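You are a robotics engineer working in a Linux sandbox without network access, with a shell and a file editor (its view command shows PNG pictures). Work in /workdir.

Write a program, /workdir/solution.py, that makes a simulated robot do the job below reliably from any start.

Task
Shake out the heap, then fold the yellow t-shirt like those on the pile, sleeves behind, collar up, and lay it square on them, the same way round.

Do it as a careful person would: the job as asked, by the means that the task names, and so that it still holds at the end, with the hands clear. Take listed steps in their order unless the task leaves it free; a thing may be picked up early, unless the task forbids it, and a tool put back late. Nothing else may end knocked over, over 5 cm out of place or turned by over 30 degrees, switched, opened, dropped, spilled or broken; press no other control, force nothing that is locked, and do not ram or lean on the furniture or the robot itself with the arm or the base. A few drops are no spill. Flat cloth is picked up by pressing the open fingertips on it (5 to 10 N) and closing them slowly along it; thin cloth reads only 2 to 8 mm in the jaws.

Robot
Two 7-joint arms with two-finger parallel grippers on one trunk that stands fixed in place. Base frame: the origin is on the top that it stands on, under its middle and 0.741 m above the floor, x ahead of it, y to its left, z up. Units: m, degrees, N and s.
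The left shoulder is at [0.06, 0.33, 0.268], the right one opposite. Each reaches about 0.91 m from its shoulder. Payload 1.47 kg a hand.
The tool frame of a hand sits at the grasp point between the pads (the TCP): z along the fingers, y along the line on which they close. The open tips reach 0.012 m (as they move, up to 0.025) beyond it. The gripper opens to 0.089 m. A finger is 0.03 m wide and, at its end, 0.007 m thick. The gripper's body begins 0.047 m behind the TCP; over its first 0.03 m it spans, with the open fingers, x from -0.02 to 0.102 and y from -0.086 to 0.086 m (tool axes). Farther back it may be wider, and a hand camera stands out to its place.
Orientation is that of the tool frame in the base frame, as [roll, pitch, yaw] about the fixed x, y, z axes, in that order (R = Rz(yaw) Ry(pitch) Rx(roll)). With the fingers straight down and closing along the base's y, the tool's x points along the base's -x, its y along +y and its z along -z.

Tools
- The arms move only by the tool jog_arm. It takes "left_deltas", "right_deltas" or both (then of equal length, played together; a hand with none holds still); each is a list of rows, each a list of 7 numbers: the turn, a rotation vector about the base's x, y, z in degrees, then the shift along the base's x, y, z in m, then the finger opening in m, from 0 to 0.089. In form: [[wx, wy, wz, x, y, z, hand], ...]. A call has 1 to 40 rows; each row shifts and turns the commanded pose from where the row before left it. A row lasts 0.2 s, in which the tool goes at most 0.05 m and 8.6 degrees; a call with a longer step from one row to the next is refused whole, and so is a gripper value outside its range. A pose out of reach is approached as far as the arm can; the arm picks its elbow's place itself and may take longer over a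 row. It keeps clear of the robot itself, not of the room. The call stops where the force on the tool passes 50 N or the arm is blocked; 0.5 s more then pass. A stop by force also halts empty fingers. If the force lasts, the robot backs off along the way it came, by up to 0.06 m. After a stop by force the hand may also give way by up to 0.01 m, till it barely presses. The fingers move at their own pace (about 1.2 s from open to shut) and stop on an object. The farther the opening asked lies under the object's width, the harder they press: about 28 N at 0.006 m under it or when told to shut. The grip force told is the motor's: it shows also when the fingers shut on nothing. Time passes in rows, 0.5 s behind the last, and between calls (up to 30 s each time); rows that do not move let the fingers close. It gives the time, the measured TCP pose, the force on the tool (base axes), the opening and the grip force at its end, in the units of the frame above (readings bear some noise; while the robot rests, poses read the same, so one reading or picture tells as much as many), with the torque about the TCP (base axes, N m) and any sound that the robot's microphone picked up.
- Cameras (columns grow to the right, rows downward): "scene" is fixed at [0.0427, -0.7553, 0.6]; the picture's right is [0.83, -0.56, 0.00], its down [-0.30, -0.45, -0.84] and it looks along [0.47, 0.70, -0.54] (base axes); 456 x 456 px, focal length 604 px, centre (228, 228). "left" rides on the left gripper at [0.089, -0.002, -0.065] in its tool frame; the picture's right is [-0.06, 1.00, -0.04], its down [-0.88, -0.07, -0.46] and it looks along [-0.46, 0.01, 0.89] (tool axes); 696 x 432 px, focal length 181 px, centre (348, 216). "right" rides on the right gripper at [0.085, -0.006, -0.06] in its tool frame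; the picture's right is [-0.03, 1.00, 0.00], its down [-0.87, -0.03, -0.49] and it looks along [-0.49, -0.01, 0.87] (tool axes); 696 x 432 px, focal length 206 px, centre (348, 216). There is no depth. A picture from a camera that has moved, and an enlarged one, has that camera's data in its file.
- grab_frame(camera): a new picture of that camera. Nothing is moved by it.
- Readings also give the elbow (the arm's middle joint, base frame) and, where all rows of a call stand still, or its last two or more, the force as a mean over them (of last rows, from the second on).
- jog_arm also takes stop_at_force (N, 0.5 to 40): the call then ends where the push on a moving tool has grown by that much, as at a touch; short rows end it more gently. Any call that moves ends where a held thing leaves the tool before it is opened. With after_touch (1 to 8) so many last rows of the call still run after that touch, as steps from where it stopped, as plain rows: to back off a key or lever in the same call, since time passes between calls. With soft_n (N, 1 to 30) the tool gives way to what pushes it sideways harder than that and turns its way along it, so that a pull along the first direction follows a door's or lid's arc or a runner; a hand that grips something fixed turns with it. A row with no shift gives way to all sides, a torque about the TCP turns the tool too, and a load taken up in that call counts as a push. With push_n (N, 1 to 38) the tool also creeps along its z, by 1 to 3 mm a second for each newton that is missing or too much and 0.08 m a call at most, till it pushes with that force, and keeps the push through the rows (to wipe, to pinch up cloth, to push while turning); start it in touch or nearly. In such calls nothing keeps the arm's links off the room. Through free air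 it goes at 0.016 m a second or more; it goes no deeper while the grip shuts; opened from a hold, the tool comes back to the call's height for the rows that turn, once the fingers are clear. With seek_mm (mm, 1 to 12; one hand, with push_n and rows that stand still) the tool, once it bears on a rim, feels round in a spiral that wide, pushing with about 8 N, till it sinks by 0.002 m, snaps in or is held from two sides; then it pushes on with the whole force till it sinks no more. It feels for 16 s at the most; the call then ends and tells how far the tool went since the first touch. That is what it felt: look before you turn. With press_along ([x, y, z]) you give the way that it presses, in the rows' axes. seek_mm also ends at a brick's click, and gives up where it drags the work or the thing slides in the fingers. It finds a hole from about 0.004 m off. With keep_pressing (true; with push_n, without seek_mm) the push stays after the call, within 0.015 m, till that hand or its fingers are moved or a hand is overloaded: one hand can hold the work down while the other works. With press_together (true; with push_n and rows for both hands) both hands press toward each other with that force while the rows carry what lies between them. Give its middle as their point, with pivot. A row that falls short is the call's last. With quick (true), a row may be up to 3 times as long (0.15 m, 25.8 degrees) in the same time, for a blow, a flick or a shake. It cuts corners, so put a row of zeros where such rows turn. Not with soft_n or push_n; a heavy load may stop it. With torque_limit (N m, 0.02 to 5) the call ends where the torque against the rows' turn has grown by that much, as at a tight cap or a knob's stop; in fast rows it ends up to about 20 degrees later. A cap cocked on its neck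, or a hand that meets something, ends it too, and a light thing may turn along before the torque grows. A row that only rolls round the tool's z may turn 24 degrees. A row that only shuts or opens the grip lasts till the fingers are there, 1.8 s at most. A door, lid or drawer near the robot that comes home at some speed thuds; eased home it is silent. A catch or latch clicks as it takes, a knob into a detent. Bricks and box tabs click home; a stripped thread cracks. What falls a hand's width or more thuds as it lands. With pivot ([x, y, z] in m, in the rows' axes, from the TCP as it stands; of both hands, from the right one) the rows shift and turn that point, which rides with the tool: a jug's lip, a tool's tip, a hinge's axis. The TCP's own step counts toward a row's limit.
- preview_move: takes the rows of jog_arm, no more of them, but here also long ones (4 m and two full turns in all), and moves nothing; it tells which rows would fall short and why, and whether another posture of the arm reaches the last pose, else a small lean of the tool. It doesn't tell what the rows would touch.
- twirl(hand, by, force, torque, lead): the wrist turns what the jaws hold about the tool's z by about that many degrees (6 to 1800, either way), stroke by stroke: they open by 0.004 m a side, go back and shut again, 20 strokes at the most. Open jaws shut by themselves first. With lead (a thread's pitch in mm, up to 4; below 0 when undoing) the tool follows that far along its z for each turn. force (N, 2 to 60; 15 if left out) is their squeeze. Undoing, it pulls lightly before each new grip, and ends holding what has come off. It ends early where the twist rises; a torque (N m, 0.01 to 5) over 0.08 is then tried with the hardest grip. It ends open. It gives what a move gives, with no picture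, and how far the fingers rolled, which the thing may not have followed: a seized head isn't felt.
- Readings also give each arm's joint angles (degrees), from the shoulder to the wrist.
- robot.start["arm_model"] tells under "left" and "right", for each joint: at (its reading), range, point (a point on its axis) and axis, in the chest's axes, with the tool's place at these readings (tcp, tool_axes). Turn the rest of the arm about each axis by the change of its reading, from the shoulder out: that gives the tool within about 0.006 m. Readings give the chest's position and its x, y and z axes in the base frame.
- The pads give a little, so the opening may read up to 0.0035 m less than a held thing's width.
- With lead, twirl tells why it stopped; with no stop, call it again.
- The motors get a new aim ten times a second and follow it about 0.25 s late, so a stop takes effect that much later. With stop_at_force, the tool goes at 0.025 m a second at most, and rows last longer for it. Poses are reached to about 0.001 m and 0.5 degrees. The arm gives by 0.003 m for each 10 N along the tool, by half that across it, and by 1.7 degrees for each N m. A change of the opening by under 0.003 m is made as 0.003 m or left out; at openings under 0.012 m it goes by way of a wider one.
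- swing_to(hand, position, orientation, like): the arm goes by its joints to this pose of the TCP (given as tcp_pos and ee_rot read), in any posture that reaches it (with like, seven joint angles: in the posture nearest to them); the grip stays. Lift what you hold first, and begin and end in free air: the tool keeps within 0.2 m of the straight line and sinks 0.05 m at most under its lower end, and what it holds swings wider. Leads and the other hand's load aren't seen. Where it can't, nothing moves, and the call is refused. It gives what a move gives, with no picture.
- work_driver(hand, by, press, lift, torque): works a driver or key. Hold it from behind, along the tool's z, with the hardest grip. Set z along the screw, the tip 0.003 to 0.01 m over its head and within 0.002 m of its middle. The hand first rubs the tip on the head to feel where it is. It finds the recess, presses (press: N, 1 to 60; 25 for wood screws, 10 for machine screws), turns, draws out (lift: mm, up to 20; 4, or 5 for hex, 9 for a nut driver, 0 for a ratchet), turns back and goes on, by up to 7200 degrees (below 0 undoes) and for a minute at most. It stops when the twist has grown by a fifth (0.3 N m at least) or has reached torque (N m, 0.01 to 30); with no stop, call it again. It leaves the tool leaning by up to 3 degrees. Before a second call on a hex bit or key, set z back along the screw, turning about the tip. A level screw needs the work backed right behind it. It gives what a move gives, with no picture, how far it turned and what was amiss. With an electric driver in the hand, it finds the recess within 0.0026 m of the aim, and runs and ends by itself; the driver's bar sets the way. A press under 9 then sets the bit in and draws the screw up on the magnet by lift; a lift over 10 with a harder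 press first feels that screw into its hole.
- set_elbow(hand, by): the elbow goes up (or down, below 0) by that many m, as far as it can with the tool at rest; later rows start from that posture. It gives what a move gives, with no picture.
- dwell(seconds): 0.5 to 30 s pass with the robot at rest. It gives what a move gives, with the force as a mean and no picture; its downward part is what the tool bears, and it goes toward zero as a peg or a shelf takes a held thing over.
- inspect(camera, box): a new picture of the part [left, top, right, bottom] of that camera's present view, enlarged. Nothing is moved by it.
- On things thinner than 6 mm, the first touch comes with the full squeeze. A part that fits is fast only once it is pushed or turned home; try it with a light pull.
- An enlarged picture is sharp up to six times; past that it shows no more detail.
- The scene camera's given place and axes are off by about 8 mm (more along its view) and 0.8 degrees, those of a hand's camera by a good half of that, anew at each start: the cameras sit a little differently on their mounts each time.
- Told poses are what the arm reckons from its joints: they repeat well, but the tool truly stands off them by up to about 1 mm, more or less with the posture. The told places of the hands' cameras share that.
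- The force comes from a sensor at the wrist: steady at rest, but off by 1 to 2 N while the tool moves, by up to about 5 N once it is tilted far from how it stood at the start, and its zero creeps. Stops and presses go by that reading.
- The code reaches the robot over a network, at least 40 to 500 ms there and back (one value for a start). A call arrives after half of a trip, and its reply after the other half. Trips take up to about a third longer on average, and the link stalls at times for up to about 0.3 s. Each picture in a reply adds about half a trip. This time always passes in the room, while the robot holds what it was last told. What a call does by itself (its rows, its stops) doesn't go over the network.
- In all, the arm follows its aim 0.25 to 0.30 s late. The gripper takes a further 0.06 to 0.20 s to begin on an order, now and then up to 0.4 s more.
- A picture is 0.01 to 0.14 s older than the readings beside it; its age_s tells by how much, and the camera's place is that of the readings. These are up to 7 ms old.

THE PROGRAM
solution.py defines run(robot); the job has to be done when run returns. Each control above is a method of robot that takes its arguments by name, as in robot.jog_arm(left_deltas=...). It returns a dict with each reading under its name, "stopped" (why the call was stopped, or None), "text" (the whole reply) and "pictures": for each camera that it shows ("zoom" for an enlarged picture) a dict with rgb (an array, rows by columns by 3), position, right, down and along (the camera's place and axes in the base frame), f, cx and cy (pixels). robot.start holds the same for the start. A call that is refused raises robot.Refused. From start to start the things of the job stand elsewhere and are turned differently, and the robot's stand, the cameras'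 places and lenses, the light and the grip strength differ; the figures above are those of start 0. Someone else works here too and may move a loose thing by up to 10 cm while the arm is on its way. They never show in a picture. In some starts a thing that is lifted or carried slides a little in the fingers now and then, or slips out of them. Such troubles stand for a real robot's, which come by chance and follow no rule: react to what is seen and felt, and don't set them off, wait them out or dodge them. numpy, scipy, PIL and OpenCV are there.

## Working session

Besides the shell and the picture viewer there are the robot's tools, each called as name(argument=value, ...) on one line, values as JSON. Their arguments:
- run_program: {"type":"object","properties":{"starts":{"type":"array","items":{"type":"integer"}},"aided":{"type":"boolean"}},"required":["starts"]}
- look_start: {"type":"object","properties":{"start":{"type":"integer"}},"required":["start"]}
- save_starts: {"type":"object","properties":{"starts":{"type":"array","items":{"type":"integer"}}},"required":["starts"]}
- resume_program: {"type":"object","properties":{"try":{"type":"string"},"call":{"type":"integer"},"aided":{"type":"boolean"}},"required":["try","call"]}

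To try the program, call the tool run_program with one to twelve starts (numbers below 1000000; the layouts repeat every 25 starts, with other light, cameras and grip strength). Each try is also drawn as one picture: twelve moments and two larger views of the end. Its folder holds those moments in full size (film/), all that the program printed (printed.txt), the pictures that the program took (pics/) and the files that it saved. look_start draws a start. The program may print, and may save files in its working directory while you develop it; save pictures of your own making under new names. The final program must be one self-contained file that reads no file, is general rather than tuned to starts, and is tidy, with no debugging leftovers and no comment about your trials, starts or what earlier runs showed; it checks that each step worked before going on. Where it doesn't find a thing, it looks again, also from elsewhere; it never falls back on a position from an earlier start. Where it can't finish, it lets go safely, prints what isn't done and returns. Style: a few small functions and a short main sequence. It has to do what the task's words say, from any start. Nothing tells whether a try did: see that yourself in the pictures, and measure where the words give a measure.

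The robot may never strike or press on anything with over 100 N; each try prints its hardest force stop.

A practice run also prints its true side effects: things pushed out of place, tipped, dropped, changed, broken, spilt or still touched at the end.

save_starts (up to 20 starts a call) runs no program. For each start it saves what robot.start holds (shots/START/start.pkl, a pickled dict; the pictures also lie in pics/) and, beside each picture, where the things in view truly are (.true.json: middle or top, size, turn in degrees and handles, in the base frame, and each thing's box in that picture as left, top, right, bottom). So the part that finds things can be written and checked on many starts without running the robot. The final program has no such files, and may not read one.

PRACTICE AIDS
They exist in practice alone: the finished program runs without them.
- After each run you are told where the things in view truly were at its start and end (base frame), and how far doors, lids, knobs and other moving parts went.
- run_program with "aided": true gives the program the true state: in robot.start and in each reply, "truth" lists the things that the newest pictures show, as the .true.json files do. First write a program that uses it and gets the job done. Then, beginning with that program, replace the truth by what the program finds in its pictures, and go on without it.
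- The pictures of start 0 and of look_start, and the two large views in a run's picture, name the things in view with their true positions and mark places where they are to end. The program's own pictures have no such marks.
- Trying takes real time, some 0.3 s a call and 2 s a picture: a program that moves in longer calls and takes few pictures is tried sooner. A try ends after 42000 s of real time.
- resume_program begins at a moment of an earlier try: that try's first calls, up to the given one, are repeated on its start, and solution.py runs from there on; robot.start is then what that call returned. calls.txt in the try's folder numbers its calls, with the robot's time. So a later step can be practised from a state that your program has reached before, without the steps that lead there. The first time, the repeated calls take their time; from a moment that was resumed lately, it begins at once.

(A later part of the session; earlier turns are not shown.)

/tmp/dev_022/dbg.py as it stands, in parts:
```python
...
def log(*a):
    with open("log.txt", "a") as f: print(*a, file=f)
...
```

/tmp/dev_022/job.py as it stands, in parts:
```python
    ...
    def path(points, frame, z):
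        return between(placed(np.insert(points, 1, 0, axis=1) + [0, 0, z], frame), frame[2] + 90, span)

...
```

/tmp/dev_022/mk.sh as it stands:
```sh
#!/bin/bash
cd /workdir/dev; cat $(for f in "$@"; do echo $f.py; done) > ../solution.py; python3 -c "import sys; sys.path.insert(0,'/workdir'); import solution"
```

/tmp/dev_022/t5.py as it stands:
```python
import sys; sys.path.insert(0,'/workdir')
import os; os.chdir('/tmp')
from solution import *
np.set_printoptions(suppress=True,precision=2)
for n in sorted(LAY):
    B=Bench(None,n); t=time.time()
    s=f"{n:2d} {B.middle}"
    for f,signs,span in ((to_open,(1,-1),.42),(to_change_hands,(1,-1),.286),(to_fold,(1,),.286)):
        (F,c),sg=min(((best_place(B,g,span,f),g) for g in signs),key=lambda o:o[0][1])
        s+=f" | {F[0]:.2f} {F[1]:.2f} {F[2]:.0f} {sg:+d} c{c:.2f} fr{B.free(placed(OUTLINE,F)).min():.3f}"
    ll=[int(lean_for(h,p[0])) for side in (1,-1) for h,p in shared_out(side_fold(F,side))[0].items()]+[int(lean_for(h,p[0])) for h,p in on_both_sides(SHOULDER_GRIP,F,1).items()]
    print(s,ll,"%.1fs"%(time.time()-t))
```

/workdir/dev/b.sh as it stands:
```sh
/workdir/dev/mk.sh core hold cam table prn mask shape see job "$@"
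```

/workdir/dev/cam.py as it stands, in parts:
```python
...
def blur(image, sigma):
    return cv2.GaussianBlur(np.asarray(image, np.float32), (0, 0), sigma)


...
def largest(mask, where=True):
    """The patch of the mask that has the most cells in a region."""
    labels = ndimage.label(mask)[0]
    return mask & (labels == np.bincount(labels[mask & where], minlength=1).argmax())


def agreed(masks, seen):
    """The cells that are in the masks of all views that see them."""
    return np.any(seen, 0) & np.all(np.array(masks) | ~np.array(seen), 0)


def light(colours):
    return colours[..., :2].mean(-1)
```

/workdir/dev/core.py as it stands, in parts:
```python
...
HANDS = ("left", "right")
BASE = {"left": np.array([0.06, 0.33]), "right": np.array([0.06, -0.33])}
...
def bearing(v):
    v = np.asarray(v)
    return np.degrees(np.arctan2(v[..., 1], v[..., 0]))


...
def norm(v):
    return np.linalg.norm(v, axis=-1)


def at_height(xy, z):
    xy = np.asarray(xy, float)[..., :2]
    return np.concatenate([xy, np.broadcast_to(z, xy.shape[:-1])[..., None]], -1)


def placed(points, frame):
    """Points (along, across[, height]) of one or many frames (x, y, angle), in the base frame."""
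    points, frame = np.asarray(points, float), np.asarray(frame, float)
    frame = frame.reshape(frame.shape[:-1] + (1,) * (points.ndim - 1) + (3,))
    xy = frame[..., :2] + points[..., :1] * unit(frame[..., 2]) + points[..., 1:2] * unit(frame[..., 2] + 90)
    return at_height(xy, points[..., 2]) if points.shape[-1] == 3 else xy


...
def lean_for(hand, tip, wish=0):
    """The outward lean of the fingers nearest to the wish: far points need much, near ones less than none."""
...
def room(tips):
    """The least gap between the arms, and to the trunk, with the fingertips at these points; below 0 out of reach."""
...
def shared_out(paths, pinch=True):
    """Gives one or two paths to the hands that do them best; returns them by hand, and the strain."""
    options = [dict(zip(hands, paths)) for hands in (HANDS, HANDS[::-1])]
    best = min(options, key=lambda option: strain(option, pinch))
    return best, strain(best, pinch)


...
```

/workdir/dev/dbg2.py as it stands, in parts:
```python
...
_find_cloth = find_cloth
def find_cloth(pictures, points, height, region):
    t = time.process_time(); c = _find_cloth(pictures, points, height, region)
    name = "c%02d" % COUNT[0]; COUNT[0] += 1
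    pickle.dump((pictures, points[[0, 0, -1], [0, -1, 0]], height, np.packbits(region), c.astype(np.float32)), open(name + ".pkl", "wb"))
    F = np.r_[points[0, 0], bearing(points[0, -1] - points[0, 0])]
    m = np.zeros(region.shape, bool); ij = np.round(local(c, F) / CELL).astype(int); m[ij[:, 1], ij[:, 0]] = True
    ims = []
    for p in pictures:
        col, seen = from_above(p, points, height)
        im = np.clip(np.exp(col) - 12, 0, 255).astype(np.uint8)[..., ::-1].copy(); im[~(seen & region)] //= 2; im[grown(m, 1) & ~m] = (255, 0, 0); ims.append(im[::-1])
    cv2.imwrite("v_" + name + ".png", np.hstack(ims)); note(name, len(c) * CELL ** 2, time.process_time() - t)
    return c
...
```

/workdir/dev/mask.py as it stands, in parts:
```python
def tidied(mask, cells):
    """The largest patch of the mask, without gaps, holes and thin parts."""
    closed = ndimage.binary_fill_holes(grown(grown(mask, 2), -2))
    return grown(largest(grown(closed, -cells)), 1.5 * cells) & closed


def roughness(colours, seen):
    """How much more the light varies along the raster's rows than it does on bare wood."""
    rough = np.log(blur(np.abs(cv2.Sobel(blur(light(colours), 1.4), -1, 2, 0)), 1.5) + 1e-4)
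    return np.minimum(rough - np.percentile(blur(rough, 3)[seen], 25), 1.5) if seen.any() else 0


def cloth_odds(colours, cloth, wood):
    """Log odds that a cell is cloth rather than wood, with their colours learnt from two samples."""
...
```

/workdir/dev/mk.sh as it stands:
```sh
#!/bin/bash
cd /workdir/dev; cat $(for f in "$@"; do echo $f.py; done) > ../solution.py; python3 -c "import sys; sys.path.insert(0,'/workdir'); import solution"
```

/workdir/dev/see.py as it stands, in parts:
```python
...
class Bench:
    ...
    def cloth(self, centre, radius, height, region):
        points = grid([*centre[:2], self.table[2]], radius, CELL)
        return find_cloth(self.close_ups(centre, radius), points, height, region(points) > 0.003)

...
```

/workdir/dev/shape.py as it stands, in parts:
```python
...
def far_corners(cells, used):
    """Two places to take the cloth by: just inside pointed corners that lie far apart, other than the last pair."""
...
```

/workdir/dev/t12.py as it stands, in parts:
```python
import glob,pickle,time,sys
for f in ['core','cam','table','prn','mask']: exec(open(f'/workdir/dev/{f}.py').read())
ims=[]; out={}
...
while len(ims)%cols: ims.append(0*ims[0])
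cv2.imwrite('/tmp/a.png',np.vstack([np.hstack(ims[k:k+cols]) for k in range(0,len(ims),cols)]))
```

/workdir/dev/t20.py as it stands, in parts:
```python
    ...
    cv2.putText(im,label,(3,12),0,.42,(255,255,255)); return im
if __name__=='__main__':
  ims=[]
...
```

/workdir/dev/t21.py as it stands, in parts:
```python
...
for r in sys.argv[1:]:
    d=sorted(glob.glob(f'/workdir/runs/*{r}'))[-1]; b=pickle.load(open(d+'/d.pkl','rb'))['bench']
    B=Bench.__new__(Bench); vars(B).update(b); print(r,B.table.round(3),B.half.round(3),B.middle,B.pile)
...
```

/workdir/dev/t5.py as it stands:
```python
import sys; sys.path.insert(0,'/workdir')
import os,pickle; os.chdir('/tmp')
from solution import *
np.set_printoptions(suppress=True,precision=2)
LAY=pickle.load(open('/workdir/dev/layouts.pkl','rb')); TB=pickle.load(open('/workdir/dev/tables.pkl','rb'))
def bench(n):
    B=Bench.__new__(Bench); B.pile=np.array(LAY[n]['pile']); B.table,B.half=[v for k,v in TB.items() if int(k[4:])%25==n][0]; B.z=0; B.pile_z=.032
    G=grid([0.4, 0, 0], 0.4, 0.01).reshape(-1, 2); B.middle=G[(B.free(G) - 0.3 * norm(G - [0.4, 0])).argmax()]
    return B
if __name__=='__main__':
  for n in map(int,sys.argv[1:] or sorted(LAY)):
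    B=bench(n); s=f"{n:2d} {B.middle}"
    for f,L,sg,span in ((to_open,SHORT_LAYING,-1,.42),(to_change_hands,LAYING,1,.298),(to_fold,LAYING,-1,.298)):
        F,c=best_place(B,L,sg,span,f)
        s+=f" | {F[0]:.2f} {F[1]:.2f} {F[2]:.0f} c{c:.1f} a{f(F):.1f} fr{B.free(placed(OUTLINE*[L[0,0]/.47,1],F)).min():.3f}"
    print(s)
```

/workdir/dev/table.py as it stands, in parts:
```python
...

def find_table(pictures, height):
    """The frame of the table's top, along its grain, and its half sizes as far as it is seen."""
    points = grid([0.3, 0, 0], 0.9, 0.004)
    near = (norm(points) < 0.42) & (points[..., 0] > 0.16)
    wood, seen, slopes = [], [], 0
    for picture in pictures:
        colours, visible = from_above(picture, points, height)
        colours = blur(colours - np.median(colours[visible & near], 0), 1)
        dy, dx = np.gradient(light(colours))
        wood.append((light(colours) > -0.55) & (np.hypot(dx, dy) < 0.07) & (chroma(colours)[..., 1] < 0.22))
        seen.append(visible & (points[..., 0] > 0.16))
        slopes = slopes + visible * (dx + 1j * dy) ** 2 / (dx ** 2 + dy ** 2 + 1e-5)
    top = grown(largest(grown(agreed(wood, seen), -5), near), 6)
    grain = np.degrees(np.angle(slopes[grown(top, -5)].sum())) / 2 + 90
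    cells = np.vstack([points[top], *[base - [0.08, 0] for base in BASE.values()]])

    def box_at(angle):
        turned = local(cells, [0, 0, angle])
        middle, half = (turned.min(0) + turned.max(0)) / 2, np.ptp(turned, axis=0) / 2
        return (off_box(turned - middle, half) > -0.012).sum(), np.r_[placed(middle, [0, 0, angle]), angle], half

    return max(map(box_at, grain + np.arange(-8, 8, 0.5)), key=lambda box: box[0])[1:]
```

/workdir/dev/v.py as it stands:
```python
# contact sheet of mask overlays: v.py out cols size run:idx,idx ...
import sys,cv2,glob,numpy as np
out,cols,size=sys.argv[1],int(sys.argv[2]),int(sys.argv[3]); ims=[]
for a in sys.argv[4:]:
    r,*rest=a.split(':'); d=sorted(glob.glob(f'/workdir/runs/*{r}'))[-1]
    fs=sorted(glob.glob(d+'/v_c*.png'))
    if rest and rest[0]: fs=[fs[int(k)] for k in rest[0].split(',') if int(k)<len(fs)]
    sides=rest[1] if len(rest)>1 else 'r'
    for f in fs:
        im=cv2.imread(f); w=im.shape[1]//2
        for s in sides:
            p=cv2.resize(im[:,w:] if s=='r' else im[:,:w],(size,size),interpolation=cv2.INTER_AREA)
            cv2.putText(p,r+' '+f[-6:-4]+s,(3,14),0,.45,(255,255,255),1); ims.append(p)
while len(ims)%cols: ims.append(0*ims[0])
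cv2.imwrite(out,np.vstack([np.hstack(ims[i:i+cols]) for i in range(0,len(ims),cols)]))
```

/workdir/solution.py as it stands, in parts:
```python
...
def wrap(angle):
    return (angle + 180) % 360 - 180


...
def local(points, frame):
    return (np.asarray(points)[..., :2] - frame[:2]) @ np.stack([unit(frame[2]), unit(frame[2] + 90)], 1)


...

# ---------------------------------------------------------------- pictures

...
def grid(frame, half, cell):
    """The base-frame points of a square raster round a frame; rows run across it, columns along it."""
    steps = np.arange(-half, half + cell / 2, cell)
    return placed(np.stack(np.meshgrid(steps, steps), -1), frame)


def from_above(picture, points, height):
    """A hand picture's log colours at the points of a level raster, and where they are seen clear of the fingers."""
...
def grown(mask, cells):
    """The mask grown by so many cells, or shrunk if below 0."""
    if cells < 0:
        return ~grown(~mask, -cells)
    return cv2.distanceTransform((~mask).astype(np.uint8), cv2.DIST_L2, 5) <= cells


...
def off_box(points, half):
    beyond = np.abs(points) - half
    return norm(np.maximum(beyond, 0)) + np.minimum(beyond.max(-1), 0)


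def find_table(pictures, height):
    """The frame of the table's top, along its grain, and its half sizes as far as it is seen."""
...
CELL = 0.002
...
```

run_program(starts=[602,606,620,622,627,631,645,647,607,608,618,623], aided=true)

```text
start 602: the program ran to its end; ended at 34 s after 44 calls; force stops 0; side effects: none; picture: runs/030_start602/film.png
truly, at the start (base frame, m): yellow t-shirt middle [0.257, -0.275, 0.031], its own corners (two of the hem, then the upper outer ends) [[0.229, -0.201, 0.001], [0.258, -0.268, 0.001], [0.178, -0.352, 0.0], [0.314, -0.2, 0.0]], the middle of its top edge [0.261, -0.362, 0.005], 21% lying open; folded t-shirt middle [0.385, 0.188, 0.031], turned 115.0 degrees; folded t-shirt middle [0.384, 0.2, 0.009], turned 113.0 degrees
truly, at the end (base frame, m): yellow t-shirt middle [0.257, -0.275, 0.031], its own corners (two of the hem, then the upper outer ends) [[0.229, -0.201, 0.001], [0.258, -0.268, 0.001], [0.178, -0.352, 0.0], [0.314, -0.2, 0.0]], the middle of its top edge [0.261, -0.362, 0.005], 21% lying open

start 606: the program ran to its end; ended at 39 s after 40 calls; force stops 0; side effects: none; picture: runs/030_start606/film.png
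truly, at the start (base frame, m): yellow t-shirt middle [0.31, -0.425, 0.024], its own corners (two of the hem, then the upper outer ends) [[0.307, -0.346, -0.007], [0.314, -0.418, -0.007], [0.21, -0.472, -0.007], [0.388, -0.371, -0.007]], the middle of its top edge [0.286, -0.508, -0.003], 21% lying open; folded t-shirt middle [0.44, 0.112, 0.023], turned 64.0 degrees; folded t-shirt middle [0.447, 0.114, 0.002], turned 61.0 degrees
truly, at the end (base frame, m): yellow t-shirt middle [0.31, -0.425, 0.024], its own corners (two of the hem, then the upper outer ends) [[0.307, -0.346, -0.007], [0.314, -0.418, -0.007], [0.21, -0.472, -0.007], [0.388, -0.371, -0.007]], the middle of its top edge [0.286, -0.508, -0.003], 21% lying open

start 620: the program ran to its end; ended at 30 s after 43 calls; force stops 0; side effects: none; picture: runs/030_start620/film.png
truly, at the start (base frame, m): yellow t-shirt middle [0.368, -0.19, 0.027], its own corners (two of the hem, then the upper outer ends) [[0.379, -0.112, -0.004], [0.373, -0.184, -0.004], [0.262, -0.22, -0.004], [0.454, -0.151, -0.004]], the middle of its top edge [0.33, -0.268, 0.0], 20% lying open; folded t-shirt middle [0.483, 0.164, 0.026], turned 85.0 degrees; folded t-shirt middle [0.485, 0.178, 0.005], turned 82.0 degrees
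truly, at the end (base frame, m): yellow t-shirt middle [0.368, -0.19, 0.027], its own corners (two of the hem, then the upper outer ends) [[0.379, -0.112, -0.004], [0.373, -0.184, -0.004], [0.262, -0.22, -0.004], [0.454, -0.151, -0.004]], the middle of its top edge [0.33, -0.268, 0.0], 20% lying open

start 622: the program ran to its end; ended at 24 s after 41 calls; force stops 0; side effects: none; picture: runs/030_start622/film.png
truly, at the start (base frame, m): yellow t-shirt middle [0.288, -0.361, 0.03], its own corners (two of the hem, then the upper outer ends) [[0.29, -0.281, 0.0], [0.293, -0.354, 0.0], [0.186, -0.403, -0.001], [0.369, -0.311, -0.001]], the middle of its top edge [0.26, -0.443, 0.003], 21% lying open; folded t-shirt middle [0.504, 0.137, 0.029], turned 63.0 degrees; folded t-shirt middle [0.51, 0.138, 0.008], turned 60.0 degrees
truly, at the end (base frame, m): yellow t-shirt middle [0.288, -0.361, 0.03], its own corners (two of the hem, then the upper outer ends) [[0.29, -0.281, 0.0], [0.293, -0.354, 0.0], [0.186, -0.403, -0.001], [0.369, -0.311, -0.001]], the middle of its top edge [0.26, -0.443, 0.003], 21% lying open

start 627: the program ran to its end; ended at 25 s after 43 calls; force stops 0; side effects: none; picture: runs/030_start627/film.png
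truly, at the start (base frame, m): yellow t-shirt middle [0.257, -0.275, 0.031], its own corners (two of the hem, then the upper outer ends) [[0.229, -0.201, 0.001], [0.259, -0.267, 0.001], [0.178, -0.352, 0.0], [0.314, -0.199, 0.0]], the middle of its top edge [0.261, -0.362, 0.005], 21% lying open; folded t-shirt middle [0.385, 0.188, 0.031], turned 115.0 degrees; folded t-shirt middle [0.384, 0.2, 0.009], turned 113.0 degrees
truly, at the end (base frame, m): yellow t-shirt middle [0.257, -0.275, 0.031], its own corners (two of the hem, then the upper outer ends) [[0.229, -0.201, 0.001], [0.259, -0.267, 0.001], [0.178, -0.352, 0.0], [0.314, -0.199, 0.0]], the middle of its top edge [0.261, -0.362, 0.005], 21% lying open

start 631: the program ran to its end; ended at 23 s after 39 calls; force stops 0; side effects: none; picture: runs/030_start631/film.png
truly, at the start (base frame, m): yellow t-shirt middle [0.31, -0.425, 0.024], its own corners (two of the hem, then the upper outer ends) [[0.307, -0.346, -0.007], [0.314, -0.418, -0.007], [0.21, -0.472, -0.007], [0.388, -0.371, -0.007]], the middle of its top edge [0.286, -0.508, -0.003], 21% lying open; folded t-shirt middle [0.44, 0.112, 0.023], turned 64.0 degrees; folded t-shirt middle [0.447, 0.114, 0.002], turned 61.0 degrees
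truly, at the end (base frame, m): yellow t-shirt middle [0.31, -0.425, 0.024], its own corners (two of the hem, then the upper outer ends) [[0.307, -0.346, -0.007], [0.314, -0.418, -0.007], [0.21, -0.472, -0.007], [0.388, -0.371, -0.007]], the middle of its top edge [0.286, -0.508, -0.003], 21% lying open

start 645: the program ran to its end; ended at 24 s after 42 calls; force stops 0; side effects: none; picture: runs/030_start645/film.png
truly, at the start (base frame, m): yellow t-shirt middle [0.368, -0.19, 0.027], its own corners (two of the hem, then the upper outer ends) [[0.379, -0.112, -0.004], [0.373, -0.184, -0.004], [0.262, -0.22, -0.004], [0.454, -0.151, -0.004]], the middle of its top edge [0.33, -0.268, 0.0], 20% lying open; folded t-shirt middle [0.483, 0.164, 0.026], turned 85.0 degrees; folded t-shirt middle [0.485, 0.178, 0.005], turned 82.0 degrees
truly, at the end (base frame, m): yellow t-shirt middle [0.368, -0.19, 0.027], its own corners (two of the hem, then the upper outer ends) [[0.379, -0.112, -0.004], [0.373, -0.184, -0.004], [0.262, -0.22, -0.004], [0.454, -0.151, -0.004]], the middle of its top edge [0.33, -0.268, 0.0], 20% lying open

start 647: the program ran to its end; ended at 29 s after 41 calls; force stops 0; side effects: none; picture: runs/030_start647/film.png
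truly, at the start (base frame, m): yellow t-shirt middle [0.288, -0.361, 0.03], its own corners (two of the hem, then the upper outer ends) [[0.29, -0.281, 0.0], [0.293, -0.354, 0.0], [0.186, -0.403, -0.001], [0.369, -0.311, -0.001]], the middle of its top edge [0.26, -0.443, 0.003], 21% lying open; folded t-shirt middle [0.504, 0.137, 0.029], turned 63.0 degrees; folded t-shirt middle [0.51, 0.138, 0.008], turned 60.0 degrees
truly, at the end (base frame, m): yellow t-shirt middle [0.288, -0.361, 0.03], its own corners (two of the hem, then the upper outer ends) [[0.29, -0.281, 0.0], [0.293, -0.354, 0.0], [0.186, -0.403, -0.001], [0.369, -0.311, -0.001]], the middle of its top edge [0.26, -0.443, 0.003], 21% lying open

start 607: the program ran to its end; ended at 32 s after 42 calls; force stops 0; side effects: none; picture: runs/030_start607/film.png
truly, at the start (base frame, m): yellow t-shirt middle [0.558, -0.257, 0.025], its own corners (two of the hem, then the upper outer ends) [[0.5, -0.203, -0.005], [0.556, -0.25, -0.005], [0.52, -0.361, -0.005], [0.576, -0.165, -0.005]], the middle of its top edge [0.599, -0.334, -0.001], 21% lying open; folded t-shirt middle [0.323, 0.069, 0.025], turned 153.0 degrees; folded t-shirt middle [0.32, 0.069, 0.004], turned 150.0 degrees
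truly, at the end (base frame, m): yellow t-shirt middle [0.558, -0.257, 0.025], its own corners (two of the hem, then the upper outer ends) [[0.5, -0.203, -0.005], [0.556, -0.25, -0.005], [0.52, -0.361, -0.005], [0.576, -0.165, -0.005]], the middle of its top edge [0.599, -0.334, -0.001], 21% lying open

start 608: the program ran to its end; ended at 48 s after 43 calls; force stops 0; side effects: none; picture: runs/030_start608/film.png
truly, at the start (base frame, m): yellow t-shirt middle [0.55, -0.364, 0.025], its own corners (two of the hem, then the upper outer ends) [[0.49, -0.312, -0.005], [0.548, -0.357, -0.005], [0.517, -0.47, -0.006], [0.564, -0.271, -0.006]], the middle of its top edge [0.594, -0.439, -0.002], 21% lying open; folded t-shirt middle [0.277, 0.059, 0.024], turned 112.0 degrees; folded t-shirt middle [0.279, 0.065, 0.003], turned 109.0 degrees
truly, at the end (base frame, m): yellow t-shirt middle [0.55, -0.364, 0.025], its own corners (two of the hem, then the upper outer ends) [[0.49, -0.312, -0.005], [0.548, -0.357, -0.005], [0.517, -0.47, -0.006], [0.564, -0.271, -0.006]], the middle of its top edge [0.594, -0.439, -0.002], 21% lying open

start 618: the program ran to its end; ended at 33 s after 42 calls; force stops 0; side effects: none; picture: runs/030_start618/film.png
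truly, at the start (base frame, m): yellow t-shirt middle [0.437, -0.33, 0.027], its own corners (two of the hem, then the upper outer ends) [[0.366, -0.296, -0.004], [0.433, -0.323, -0.004], [0.434, -0.44, -0.004], [0.426, -0.236, -0.004]], the middle of its top edge [0.5, -0.39, 0.0], 20% lying open; folded t-shirt middle [0.226, 0.092, 0.026], turned 133.0 degrees; folded t-shirt middle [0.221, 0.099, 0.005], turned 130.0 degrees
truly, at the end (base frame, m): yellow t-shirt middle [0.437, -0.33, 0.027], its own corners (two of the hem, then the upper outer ends) [[0.366, -0.296, -0.004], [0.433, -0.323, -0.004], [0.434, -0.44, -0.004], [0.426, -0.236, -0.004]], the middle of its top edge [0.5, -0.39, 0.0], 20% lying open

start 623: the program ran to its end; ended at 27 s after 43 calls; force stops 0; side effects: none; picture: runs/030_start623/film.png
truly, at the start (base frame, m): yellow t-shirt middle [0.58, -0.266, 0.026], its own corners (two of the hem, then the upper outer ends) [[0.521, -0.213, -0.004], [0.578, -0.258, -0.004], [0.546, -0.371, -0.005], [0.595, -0.173, -0.005]], the middle of its top edge [0.624, -0.341, -0.001], 20% lying open; folded t-shirt middle [0.337, 0.098, 0.025], turned 140.0 degrees; folded t-shirt middle [0.331, 0.1, 0.004], turned 137.0 degrees
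truly, at the end (base frame, m): yellow t-shirt middle [0.58, -0.266, 0.026], its own corners (two of the hem, then the upper outer ends) [[0.521, -0.213, -0.004], [0.578, -0.258, -0.004], [0.546, -0.371, -0.005], [0.595, -0.173, -0.005]], the middle of its top edge [0.624, -0.341, -0.001], 20% lying open
```

```bash
cd /workdir; cat dev/t12.py | head -20; ls /tmp/set | head -3; cat > dev/t22.py <<'E'
import sys; sys.path.insert(0,'/workdir')
import os,pickle,glob; os.chdir('/tmp')
from solution import *
TB=pickle.load(open('/workdir/dev/tables.pkl','rb'))
def sets():
    for f in sorted(glob.glob('/workdir/runs/*/d.pkl')):
        if int(f.split('/')[-2][:3])<29: continue
        D=pickle.load(open(f,'rb'))
        if 'bench' in D: yield int(f.split('start')[-1].split('/')[0].split('_')[0]),D['bench']['pictures'],D['bench']['z']
if __name__=='__main__':
  G=grid([.45,-.15,0],.4,.01).reshape(-1,2); ims=[]
  for n,P,z in sets():
    F,h=find_table(P,z); F0,h0=[v for k,v in TB.items() if int(k[4:])%25==n%25][0]
    a,b=off_box(local(G,F),h),off_box(local(G,F0),h0); e=(a-b)[np.abs(b)<.03]
    print(n,'%.3f %.3f %.1f'%(e.min(),e.max(),wrap(2*(F[2]-F0[2]))/2),end=' | ')
    Q=grid([.3,0,0],.75,.005); c,s=from_above(P[1],Q,z); im=np.clip(np.exp(c)-12,0,255).astype(np.uint8)[...,::-1].copy()
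    m=off_box(local(Q,F),h)<0; im[grown(m,1)&~m]=(255,0,0); im=np.ascontiguousarray(np.rot90(im[::-1]))[:230]; cv2.putText(im,str(n),(3,14),0,.5,(255,255,255)); ims.append(im)
  ims=ims[-30:]
  while len(ims)%6: ims.append(0*ims[0])
  cv2.imwrite('/tmp/a.png',np.vstack([np.hstack(ims[i:i+6]) for i in range(0,len(ims),6)]))
E
python3 dev/t22.py
```

```text
import glob,pickle,time,sys
for f in ['core','cam','table','prn','mask']: exec(open(f'/workdir/dev/{f}.py').read())
ims=[]; out={}
for fn in sorted(glob.glob(f'/tmp/set/*s0.pkl')):
    S=pickle.load(open(fn,'rb')); P=S['P']
    sides,grain=find_table([P[k,'full'] for k in HANDS],0); out[fn[9:16]]=sides,grain
    G=grid([0.35,-.1,0],0.8,0.0075)
    c,seen=from_above(P['right','full'],G,0)
    im=np.clip(np.exp(c)-12,0,255).astype(np.uint8)[...,::-1].copy(); im[~seen]//=2
    m=off_box(local(G,sides),grain)<0; grain=sides[2]
    im[grown(m,1)&~m]=(255,255,0)
    cv2.line(im,tuple((107-40*unit(grain)).astype(int)),tuple((107+40*unit(grain)).astype(int)),(255,0,0))
    cv2.putText(im,fn[9:16],(3,12),0,0.4,(255,255,255)); ims.append(im)
pickle.dump(out,open('/tmp/tables.pkl','wb'))
cols=7
while len(ims)%cols: ims.append(0*ims[0])
cv2.imwrite('/tmp/a.png',np.vstack([np.hstack(ims[k:k+cols]) for k in range(0,len(ims),cols)]))
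011_200_s0.pkl
011_210_s0.pkl
011_211_s0.pkl
500 -0.021 0.001 0.8 | 501 -0.011 0.001 -0.3 | 502 0.072 0.249 -88.7 | 503 -0.008 0.002 -0.5 | 504 -0.007 0.007 -0.5 | 505 -0.006 0.002 0.1 | 602 -0.010 0.009 -1.1 | 606 -0.000 0.007 -0.2 | 607 -0.005 0.003 0.6 | 608 -0.007 0.001 0.4 | 618 -0.003 0.001 -0.3 | 620 -0.008 0.012 0.7 | 622 -0.008 0.010 1.3 | 623 -0.015 0.007 0.7 | 627 -0.004 0.004 -0.4 | 631 -0.001 0.007 0.3 | 645 -0.011 0.017 0.8 | 647 0.000 0.009 0.4 | 
```

View /tmp/a.png

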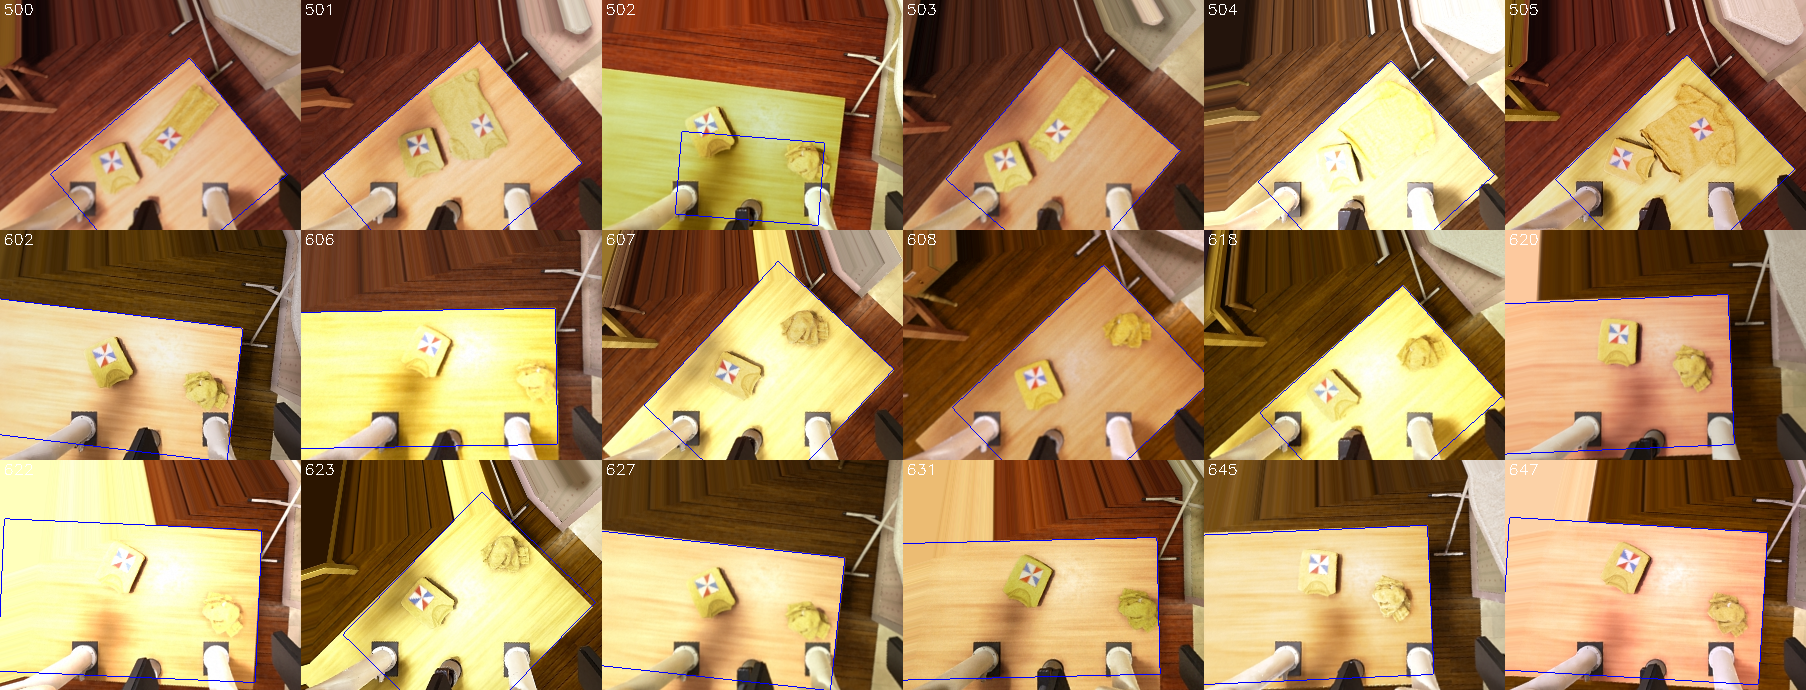

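```bash
cd /workdir && python3 - <<'E'
s=open('dev/table.py').read()
a=s.index('def find_table')
s=s[:a]+'''def find_table(pictures, height):
    """The frame of the table's top, along its grain, and its half sizes as far as it is seen."""
    points = grid([0.3, 0, 0], 0.9, 0.004)
    near = (norm(points) < 0.42) & (points[..., 0] > 0.16)
    wood, seen, slopes = [], [], 0
    for picture in pictures:
        colours, visible = from_above(picture, points, height)
        colours = blur(np.log(np.exp(colours) + [0, 0, 80]), 1)
        colours -= np.median(colours[visible & near], 0)
        dy, dx = np.gradient(light(colours))
        steep = np.hypot(*np.gradient(colours, axis=(0, 1))).max(-1)
        wood.append((light(colours) > -0.55) & (steep < 0.06))
        seen.append(visible & (points[..., 0] > 0.16))
        slopes = slopes + visible * (dx + 1j * dy) ** 2 / (dx ** 2 + dy ** 2 + 1e-5)
    top = grown(largest(grown(agreed(wood, seen), -5), near), 7)
    grain = np.degrees(np.angle(slopes[grown(top, -6)].sum())) / 2 + 90
    cells = np.vstack([points[top], *[base - [0.08, 0] for base in BASE.values()] * 101])

    def box_at(angle):
        turned = local(cells, [0, 0, angle])
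        low, high = np.sort(turned, 0)[[100, -101]]
        rim = np.abs(off_box(turned - (low + high) / 2, (high - low) / 2) + 0.006) < 0.006
        return rim.sum(), np.r_[placed((low + high) / 2, [0, 0, angle]), angle], (high - low) / 2

    return max(map(box_at, grain + np.arange(-8, 8, 0.5)), key=lambda box: box[0])[1:]
'''
open('dev/table.py','w').write(s)
s=open('dev/t22.py').read()
s=s.replace("def sets():\n","def sets():\n    for fn in sorted(glob.glob('/tmp/set/*s0.pkl')):\n        P=pickle.load(open(fn,'rb'))['P']; yield int(fn[13:16]),[P[k,'full'] for k in HANDS],0\n")
s=s.replace("    print(n,","    if np.abs(e).max()>.012: print(n,").replace("ims[-30:]","ims[-48:]").replace(".75,.005",".75,.007").replace("[:230]","[:165]").replace("%6","%8").replace("i+6","i+8").replace(",6)]",",8)]")
open('dev/t22.py','w').write(s)
E
dev/b.sh; python3 dev/t22.py
```

```text
200 -0.004 0.019 0.2 | 210 -0.003 0.014 -0.6 | 212 -0.006 0.016 -0.6 | 219 -0.004 0.025 -0.7 | 204 -0.003 0.039 0.2 | 205 -0.006 0.017 0.4 | 216 -0.005 0.019 -0.3 | 220 -0.002 0.016 0.8 | 204 -0.002 0.039 0.2 | 219 -0.004 0.022 0.1 | 244 -0.006 0.024 -1.0 | 269 -0.003 0.020 -0.3 | 300 -0.015 0.017 0.9 | 394 -0.006 0.025 0.1 | 431 -0.001 0.017 0.2 | 500 -0.004 0.182 -0.4 | 503 -0.007 0.246 -1.7 | 504 -0.007 0.032 -0.2 | 505 -0.010 0.149 2.6 | 631 -0.001 0.012 -0.2 | 645 -0.007 0.016 0.6 | 
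```

View /tmp/a.png

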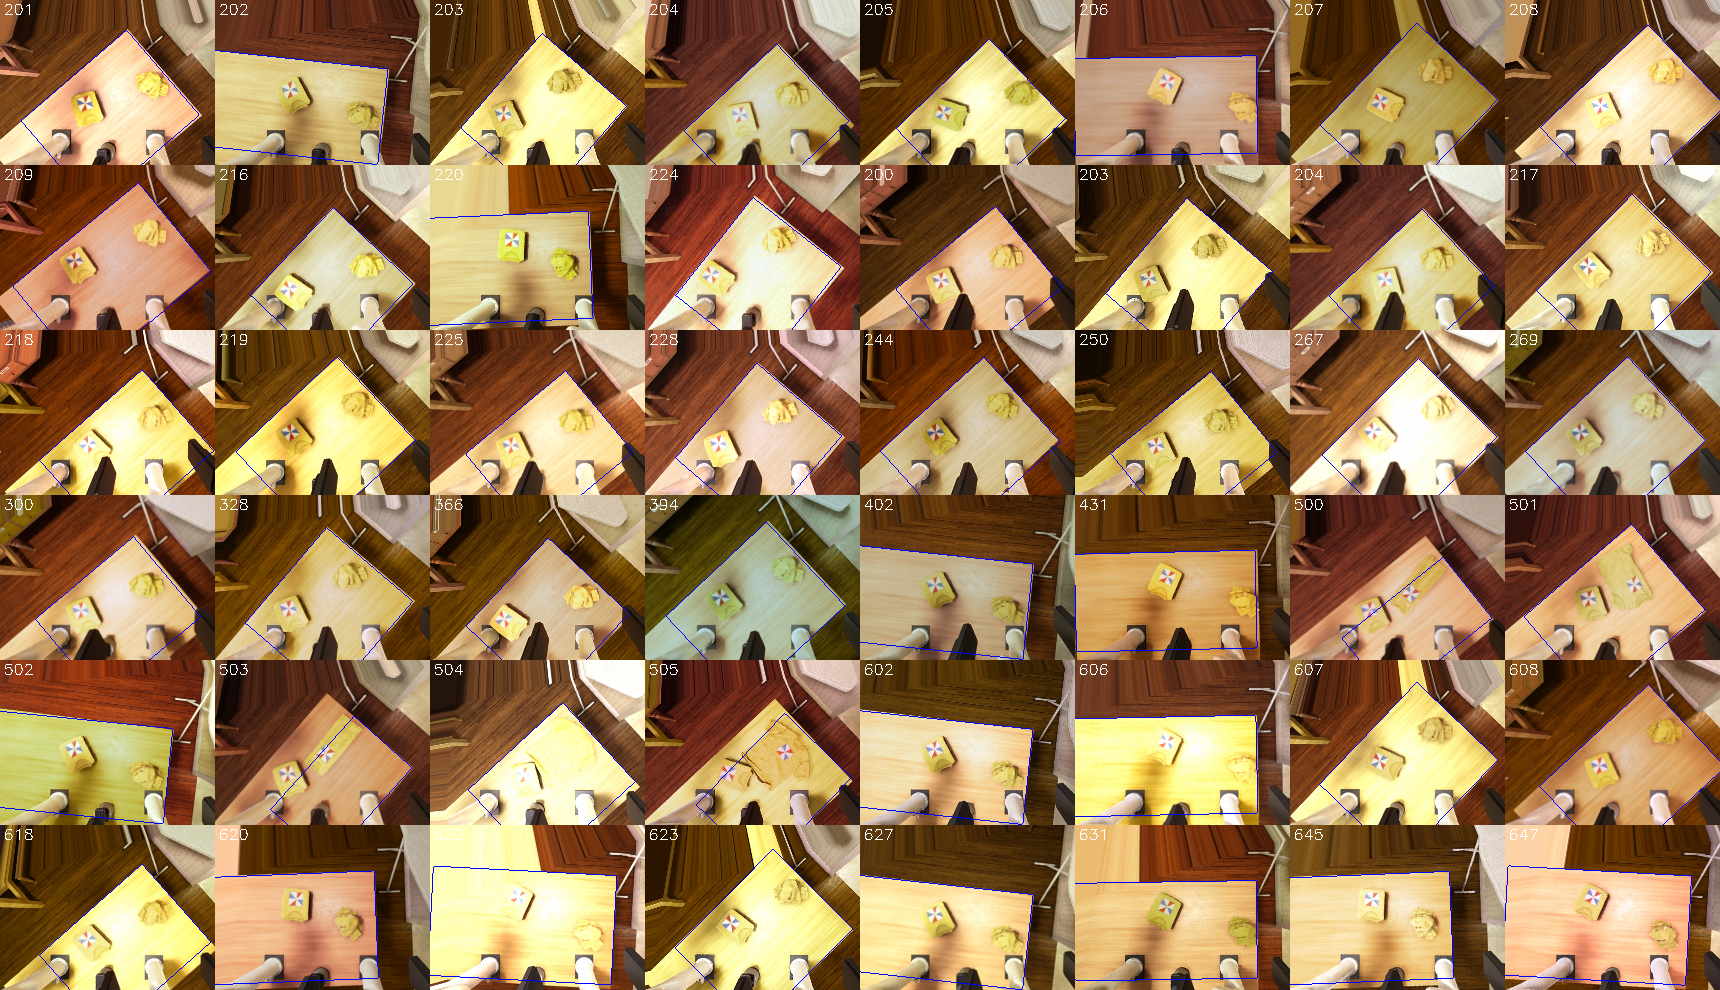

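```bash
cd /workdir && cat > dev/t23.py <<'E'
from t5 import *
import glob
for f in sorted(glob.glob('/workdir/runs/*/d.pkl')):
    if int(f.split('/')[-2][:3])<int(sys.argv[1]): continue
    D=pickle.load(open(f,'rb')); n=int(f.split('start')[-1].split('/')[0])
    if 'cells' not in D: continue
    t=[x for x in D['truth'] if 'own_corners' in x]; 
    if not t: t=[x for x in D['truth2'] if 'own_corners' in x]
    cu=np.array(t[0]['own_corners'])[2:,:2]; p=far_corners(D['cells'],[]); picks,c=shared_out(at_height(p,0)[:,None])
    F=np.r_[cu.mean(0),bearing(cu[1]-cu[0])]; b=D['bench']; L=np.array(LAY[n%25]['pile'])
    print(n,*[np.round(1000*(local(picks[h][0],F)-local(cu[k],F))) for h,k in (('left',1),('right',0))],'strain %.1f'%c,'room %.3f'%room(picks)[0],[int(lean_for(h,picks[h][0])) for h in HANDS],'pile',np.round(1000*local(b['pile'],L)),'%.1f'%wrap(b['pile'][2]-L[2]),'z %.4f'%(b['pile_z']-t[0]['own_corners'][2][2]))
E
cd dev; python3 t23.py 30; cd ..; python3 dev/v.py /tmp/a.png 8 210 602:-1:lr 606:-1:lr 620:-1:lr 622:-1:lr 627:-1:lr 631:-1:lr 645:-1:lr 647:-1:lr 607:-1:lr 608:-1:lr 618:-1:lr 623:-1:lr
```

```text
602 [6. 3.] [37. 24.] strain 2.0 room 0.002 [0, -19] pile [-2. -0.] 0.7 z 0.0349
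606 [6. 3.] [-0. -2.] strain 0.6 room 0.077 [14, -1] pile [-0.  0.] -0.3 z 0.0339
607 [-14.  36.] [  59. -136.] strain 0.0 room 0.065 [0, 0] pile [-0.  2.] 0.5 z 0.0350
608 [6. 2.] [ 2. -3.] strain 0.8 room 0.117 [16, 0] pile [-1. -0.] -0.2 z 0.0362
618 [5. 3.] [-51. -32.] strain 0.0 room 0.111 [0, 0] pile [-0. -0.] -0.2 z 0.0363
620 [5. 5.] [3. 0.] strain 0.0 room 0.081 [0, 0] pile [-1. -2.] 0.6 z 0.0359
622 [8. 3.] [  6. -10.] strain 0.5 room 0.077 [0, -12] pile [-2.  0.] 0.9 z 0.0318
623 [10.  4.] [ -7. -55.] strain 0.1 room 0.123 [4, 0] pile [1. 1.] 0.7 z 0.0349
627 [5. 2.] [ 2. -2.] strain 1.2 room 0.072 [0, -20] pile [-1.  0.] 0.9 z 0.0356
631 [7. 4.] [ 2. -5.] strain 0.6 room 0.077 [14, 0] pile [ 0. -1.] -0.3 z 0.0334
645 [3. 4.] [ 1. -1.] strain 0.0 room 0.081 [0, 0] pile [1. 2.] -0.0 z 0.0363
647 [6. 2.] [ 1. -6.] strain 0.6 room 0.077 [0, -14] pile [-0.  1.] 0.9 z 0.0346
```

View /tmp/a.png

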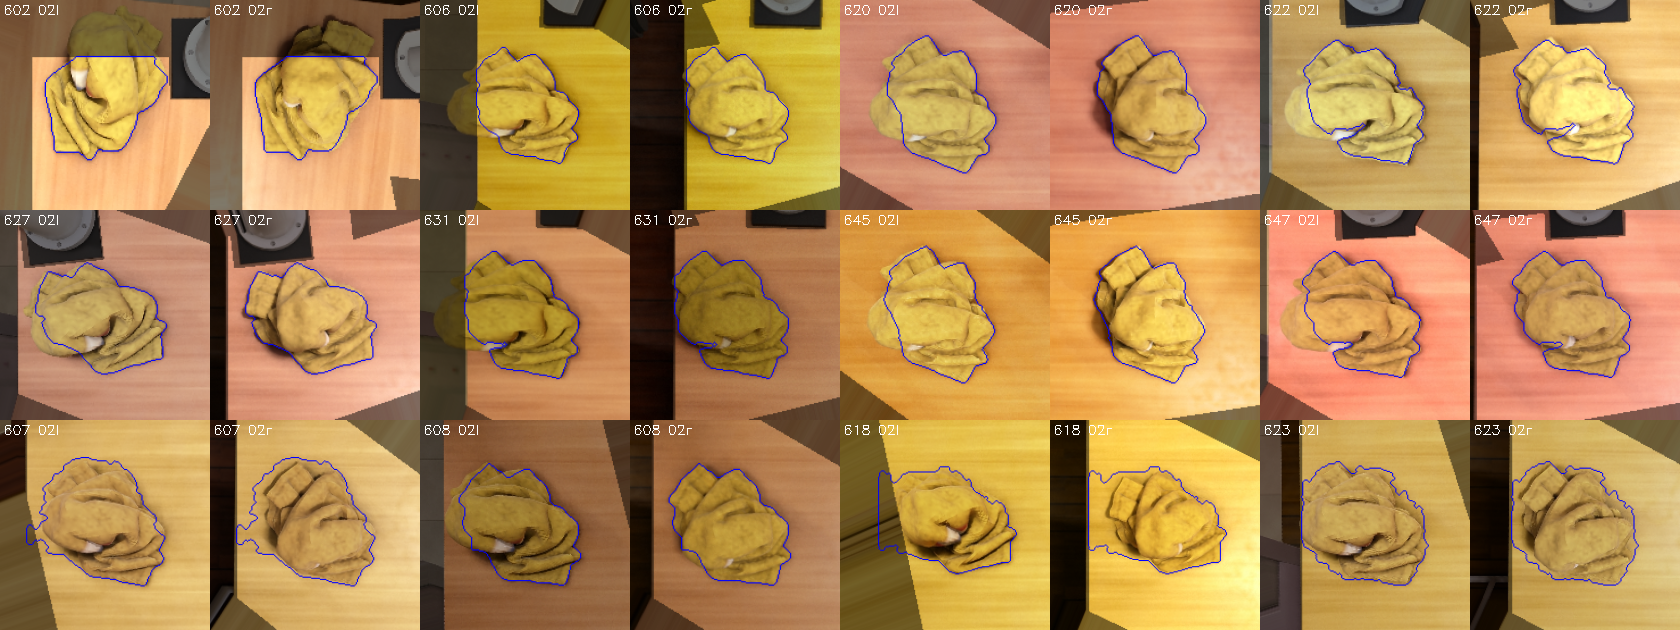

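```bash
cd /workdir && python3 - <<'E'
s=open('dev/mask.py').read()
a=s.index('def find_cloth')
s=s[:a]+'''def find_cloth(pictures, points, height, inside):
    """The points that are cloth in all pictures, of a raster along the grain: wood is smooth that way, cloth is not.

    inside tells how far each point lies inside the part of the table that is searched."""
    colours, seen = zip(*[from_above(picture, points, height) for picture in pictures])
    seen = [s & (inside > 0.003) & ~grown(floor(c, s, inside), 2) for c, s in zip(colours, seen)]
    clear = [grown(s, -4) for s in seen]
    rough = sum(s * roughness(c, s) for c, s in zip(colours, clear)) / np.maximum(np.sum(clear, 0), 1)
    mask, bare = tidied(blur(rough, 3) > 0.6, 12), blur(rough, 3) < 0.3
    hint = np.where(np.any(clear, 0), np.clip(5 * (rough - 0.68), -3, 1), -1)
    for _ in range(3):
        odds = [cloth_odds(c, s & grown(mask, -6), s & bare & ~grown(mask, 3)) + hint for c, s in zip(colours, clear)]
        mask = tidied(agreed([tidied(s & (blur(o, 1) > 0), 3) for o, s in zip(odds, seen)], seen), 3)
        bare = grown(mask, 30) & (blur(rough, 2) < 0.9)
    return points[mask]


def floor(colours, seen, inside):
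    return (inside < 0.025) & (light(colours) < np.percentile(light(colours), 75) - 0.9)
'''
open('dev/mask.py','w').write(s)
s=open('dev/see.py').read()
s=s.replace("region(points) > 0.003)","region(points))")
open('dev/see.py','w').write(s)
s=open('dev/dbg2.py').read()
s=s.replace("np.packbits(region)","region.astype(np.float16)").replace("seen & region","seen & (region > 0.003)")
open('dev/dbg2.py','w').write(s)
E
dev/b.sh
cat > dev/t24.py <<'E'
# rerun find_cloth on saved looks: t24.py cols size sides run:idx,...
import sys; sys.path.insert(0,'/workdir')
import os,pickle,glob; os.chdir('/tmp')
from solution import *
def load(f):
    P,c,z,reg,cells=pickle.load(open(f,'rb'))
    n=int(round(norm(c[1]-c[0])/CELL))+1; pts=grid([*(c[1]+c[2])/2,bearing(c[1]-c[0])],(n-1)*CELL/2,CELL)
    if reg.ndim==1:
        reg=np.unpackbits(reg)[:n*n].reshape(n,n); reg=cv2.distanceTransform(reg,cv2.DIST_L2,5).clip(0,999)*CELL+.002
    return P,pts,z,reg.astype(float),cells
def show(P,pts,z,cs,sides,size,label):
    F=np.r_[pts[0,0],bearing(pts[0,-1]-pts[0,0])]; h=(len(pts)-1)*CELL/2; out=[]
    for s in sides:
        col,seen=from_above(P['lr'.index(s)],grid([*placed([h,h],F),F[2]],h,2*h/(size-1)),z)
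        im=np.clip(np.exp(col)-12,0,255).astype(np.uint8)[...,::-1].copy(); im[~seen]//=2
        for c,k in zip(cs,[(255,0,0),(0,0,255)]):
            m=np.zeros(pts.shape[:2],np.float32); ij=np.round(local(c,F)/CELL).astype(int); m[ij[:,1],ij[:,0]]=1
            m=cv2.resize(m,(size,size))>.5; im[grown(m,1)&~m]=k
        im=im[::-1].copy(); cv2.putText(im,label+s,(3,14),0,.45,(255,255,255)); out.append(im)
    return out
def sheet(ims,cols,out='/tmp/a.png'):
    while len(ims)%cols: ims.append(0*ims[0])
    cv2.imwrite(out,np.vstack([np.hstack(ims[i:i+cols]) for i in range(0,len(ims),cols)]))
if __name__=='__main__':
    cols,size,sides=int(sys.argv[1]),int(sys.argv[2]),sys.argv[3]; ims=[]
    for a in sys.argv[4:]:
        r,idx=a.split(':'); fs=sorted(glob.glob(sorted(glob.glob(f'/workdir/runs/*{r}'))[-1]+'/c[0-9]*.pkl'))
        for k in idx.split(','):
            P,pts,z,reg,old=load(fs[int(k)]); ims+=show(P,pts,z,[find_cloth(P,pts,z,reg)],sides,size,f'{r} {k}')
    sheet(ims,cols)
E
python3 dev/t24.py 6 290 lr 607:0,1,2 618:0,1,2 623:0,1,2
```

```text
(no output)
```

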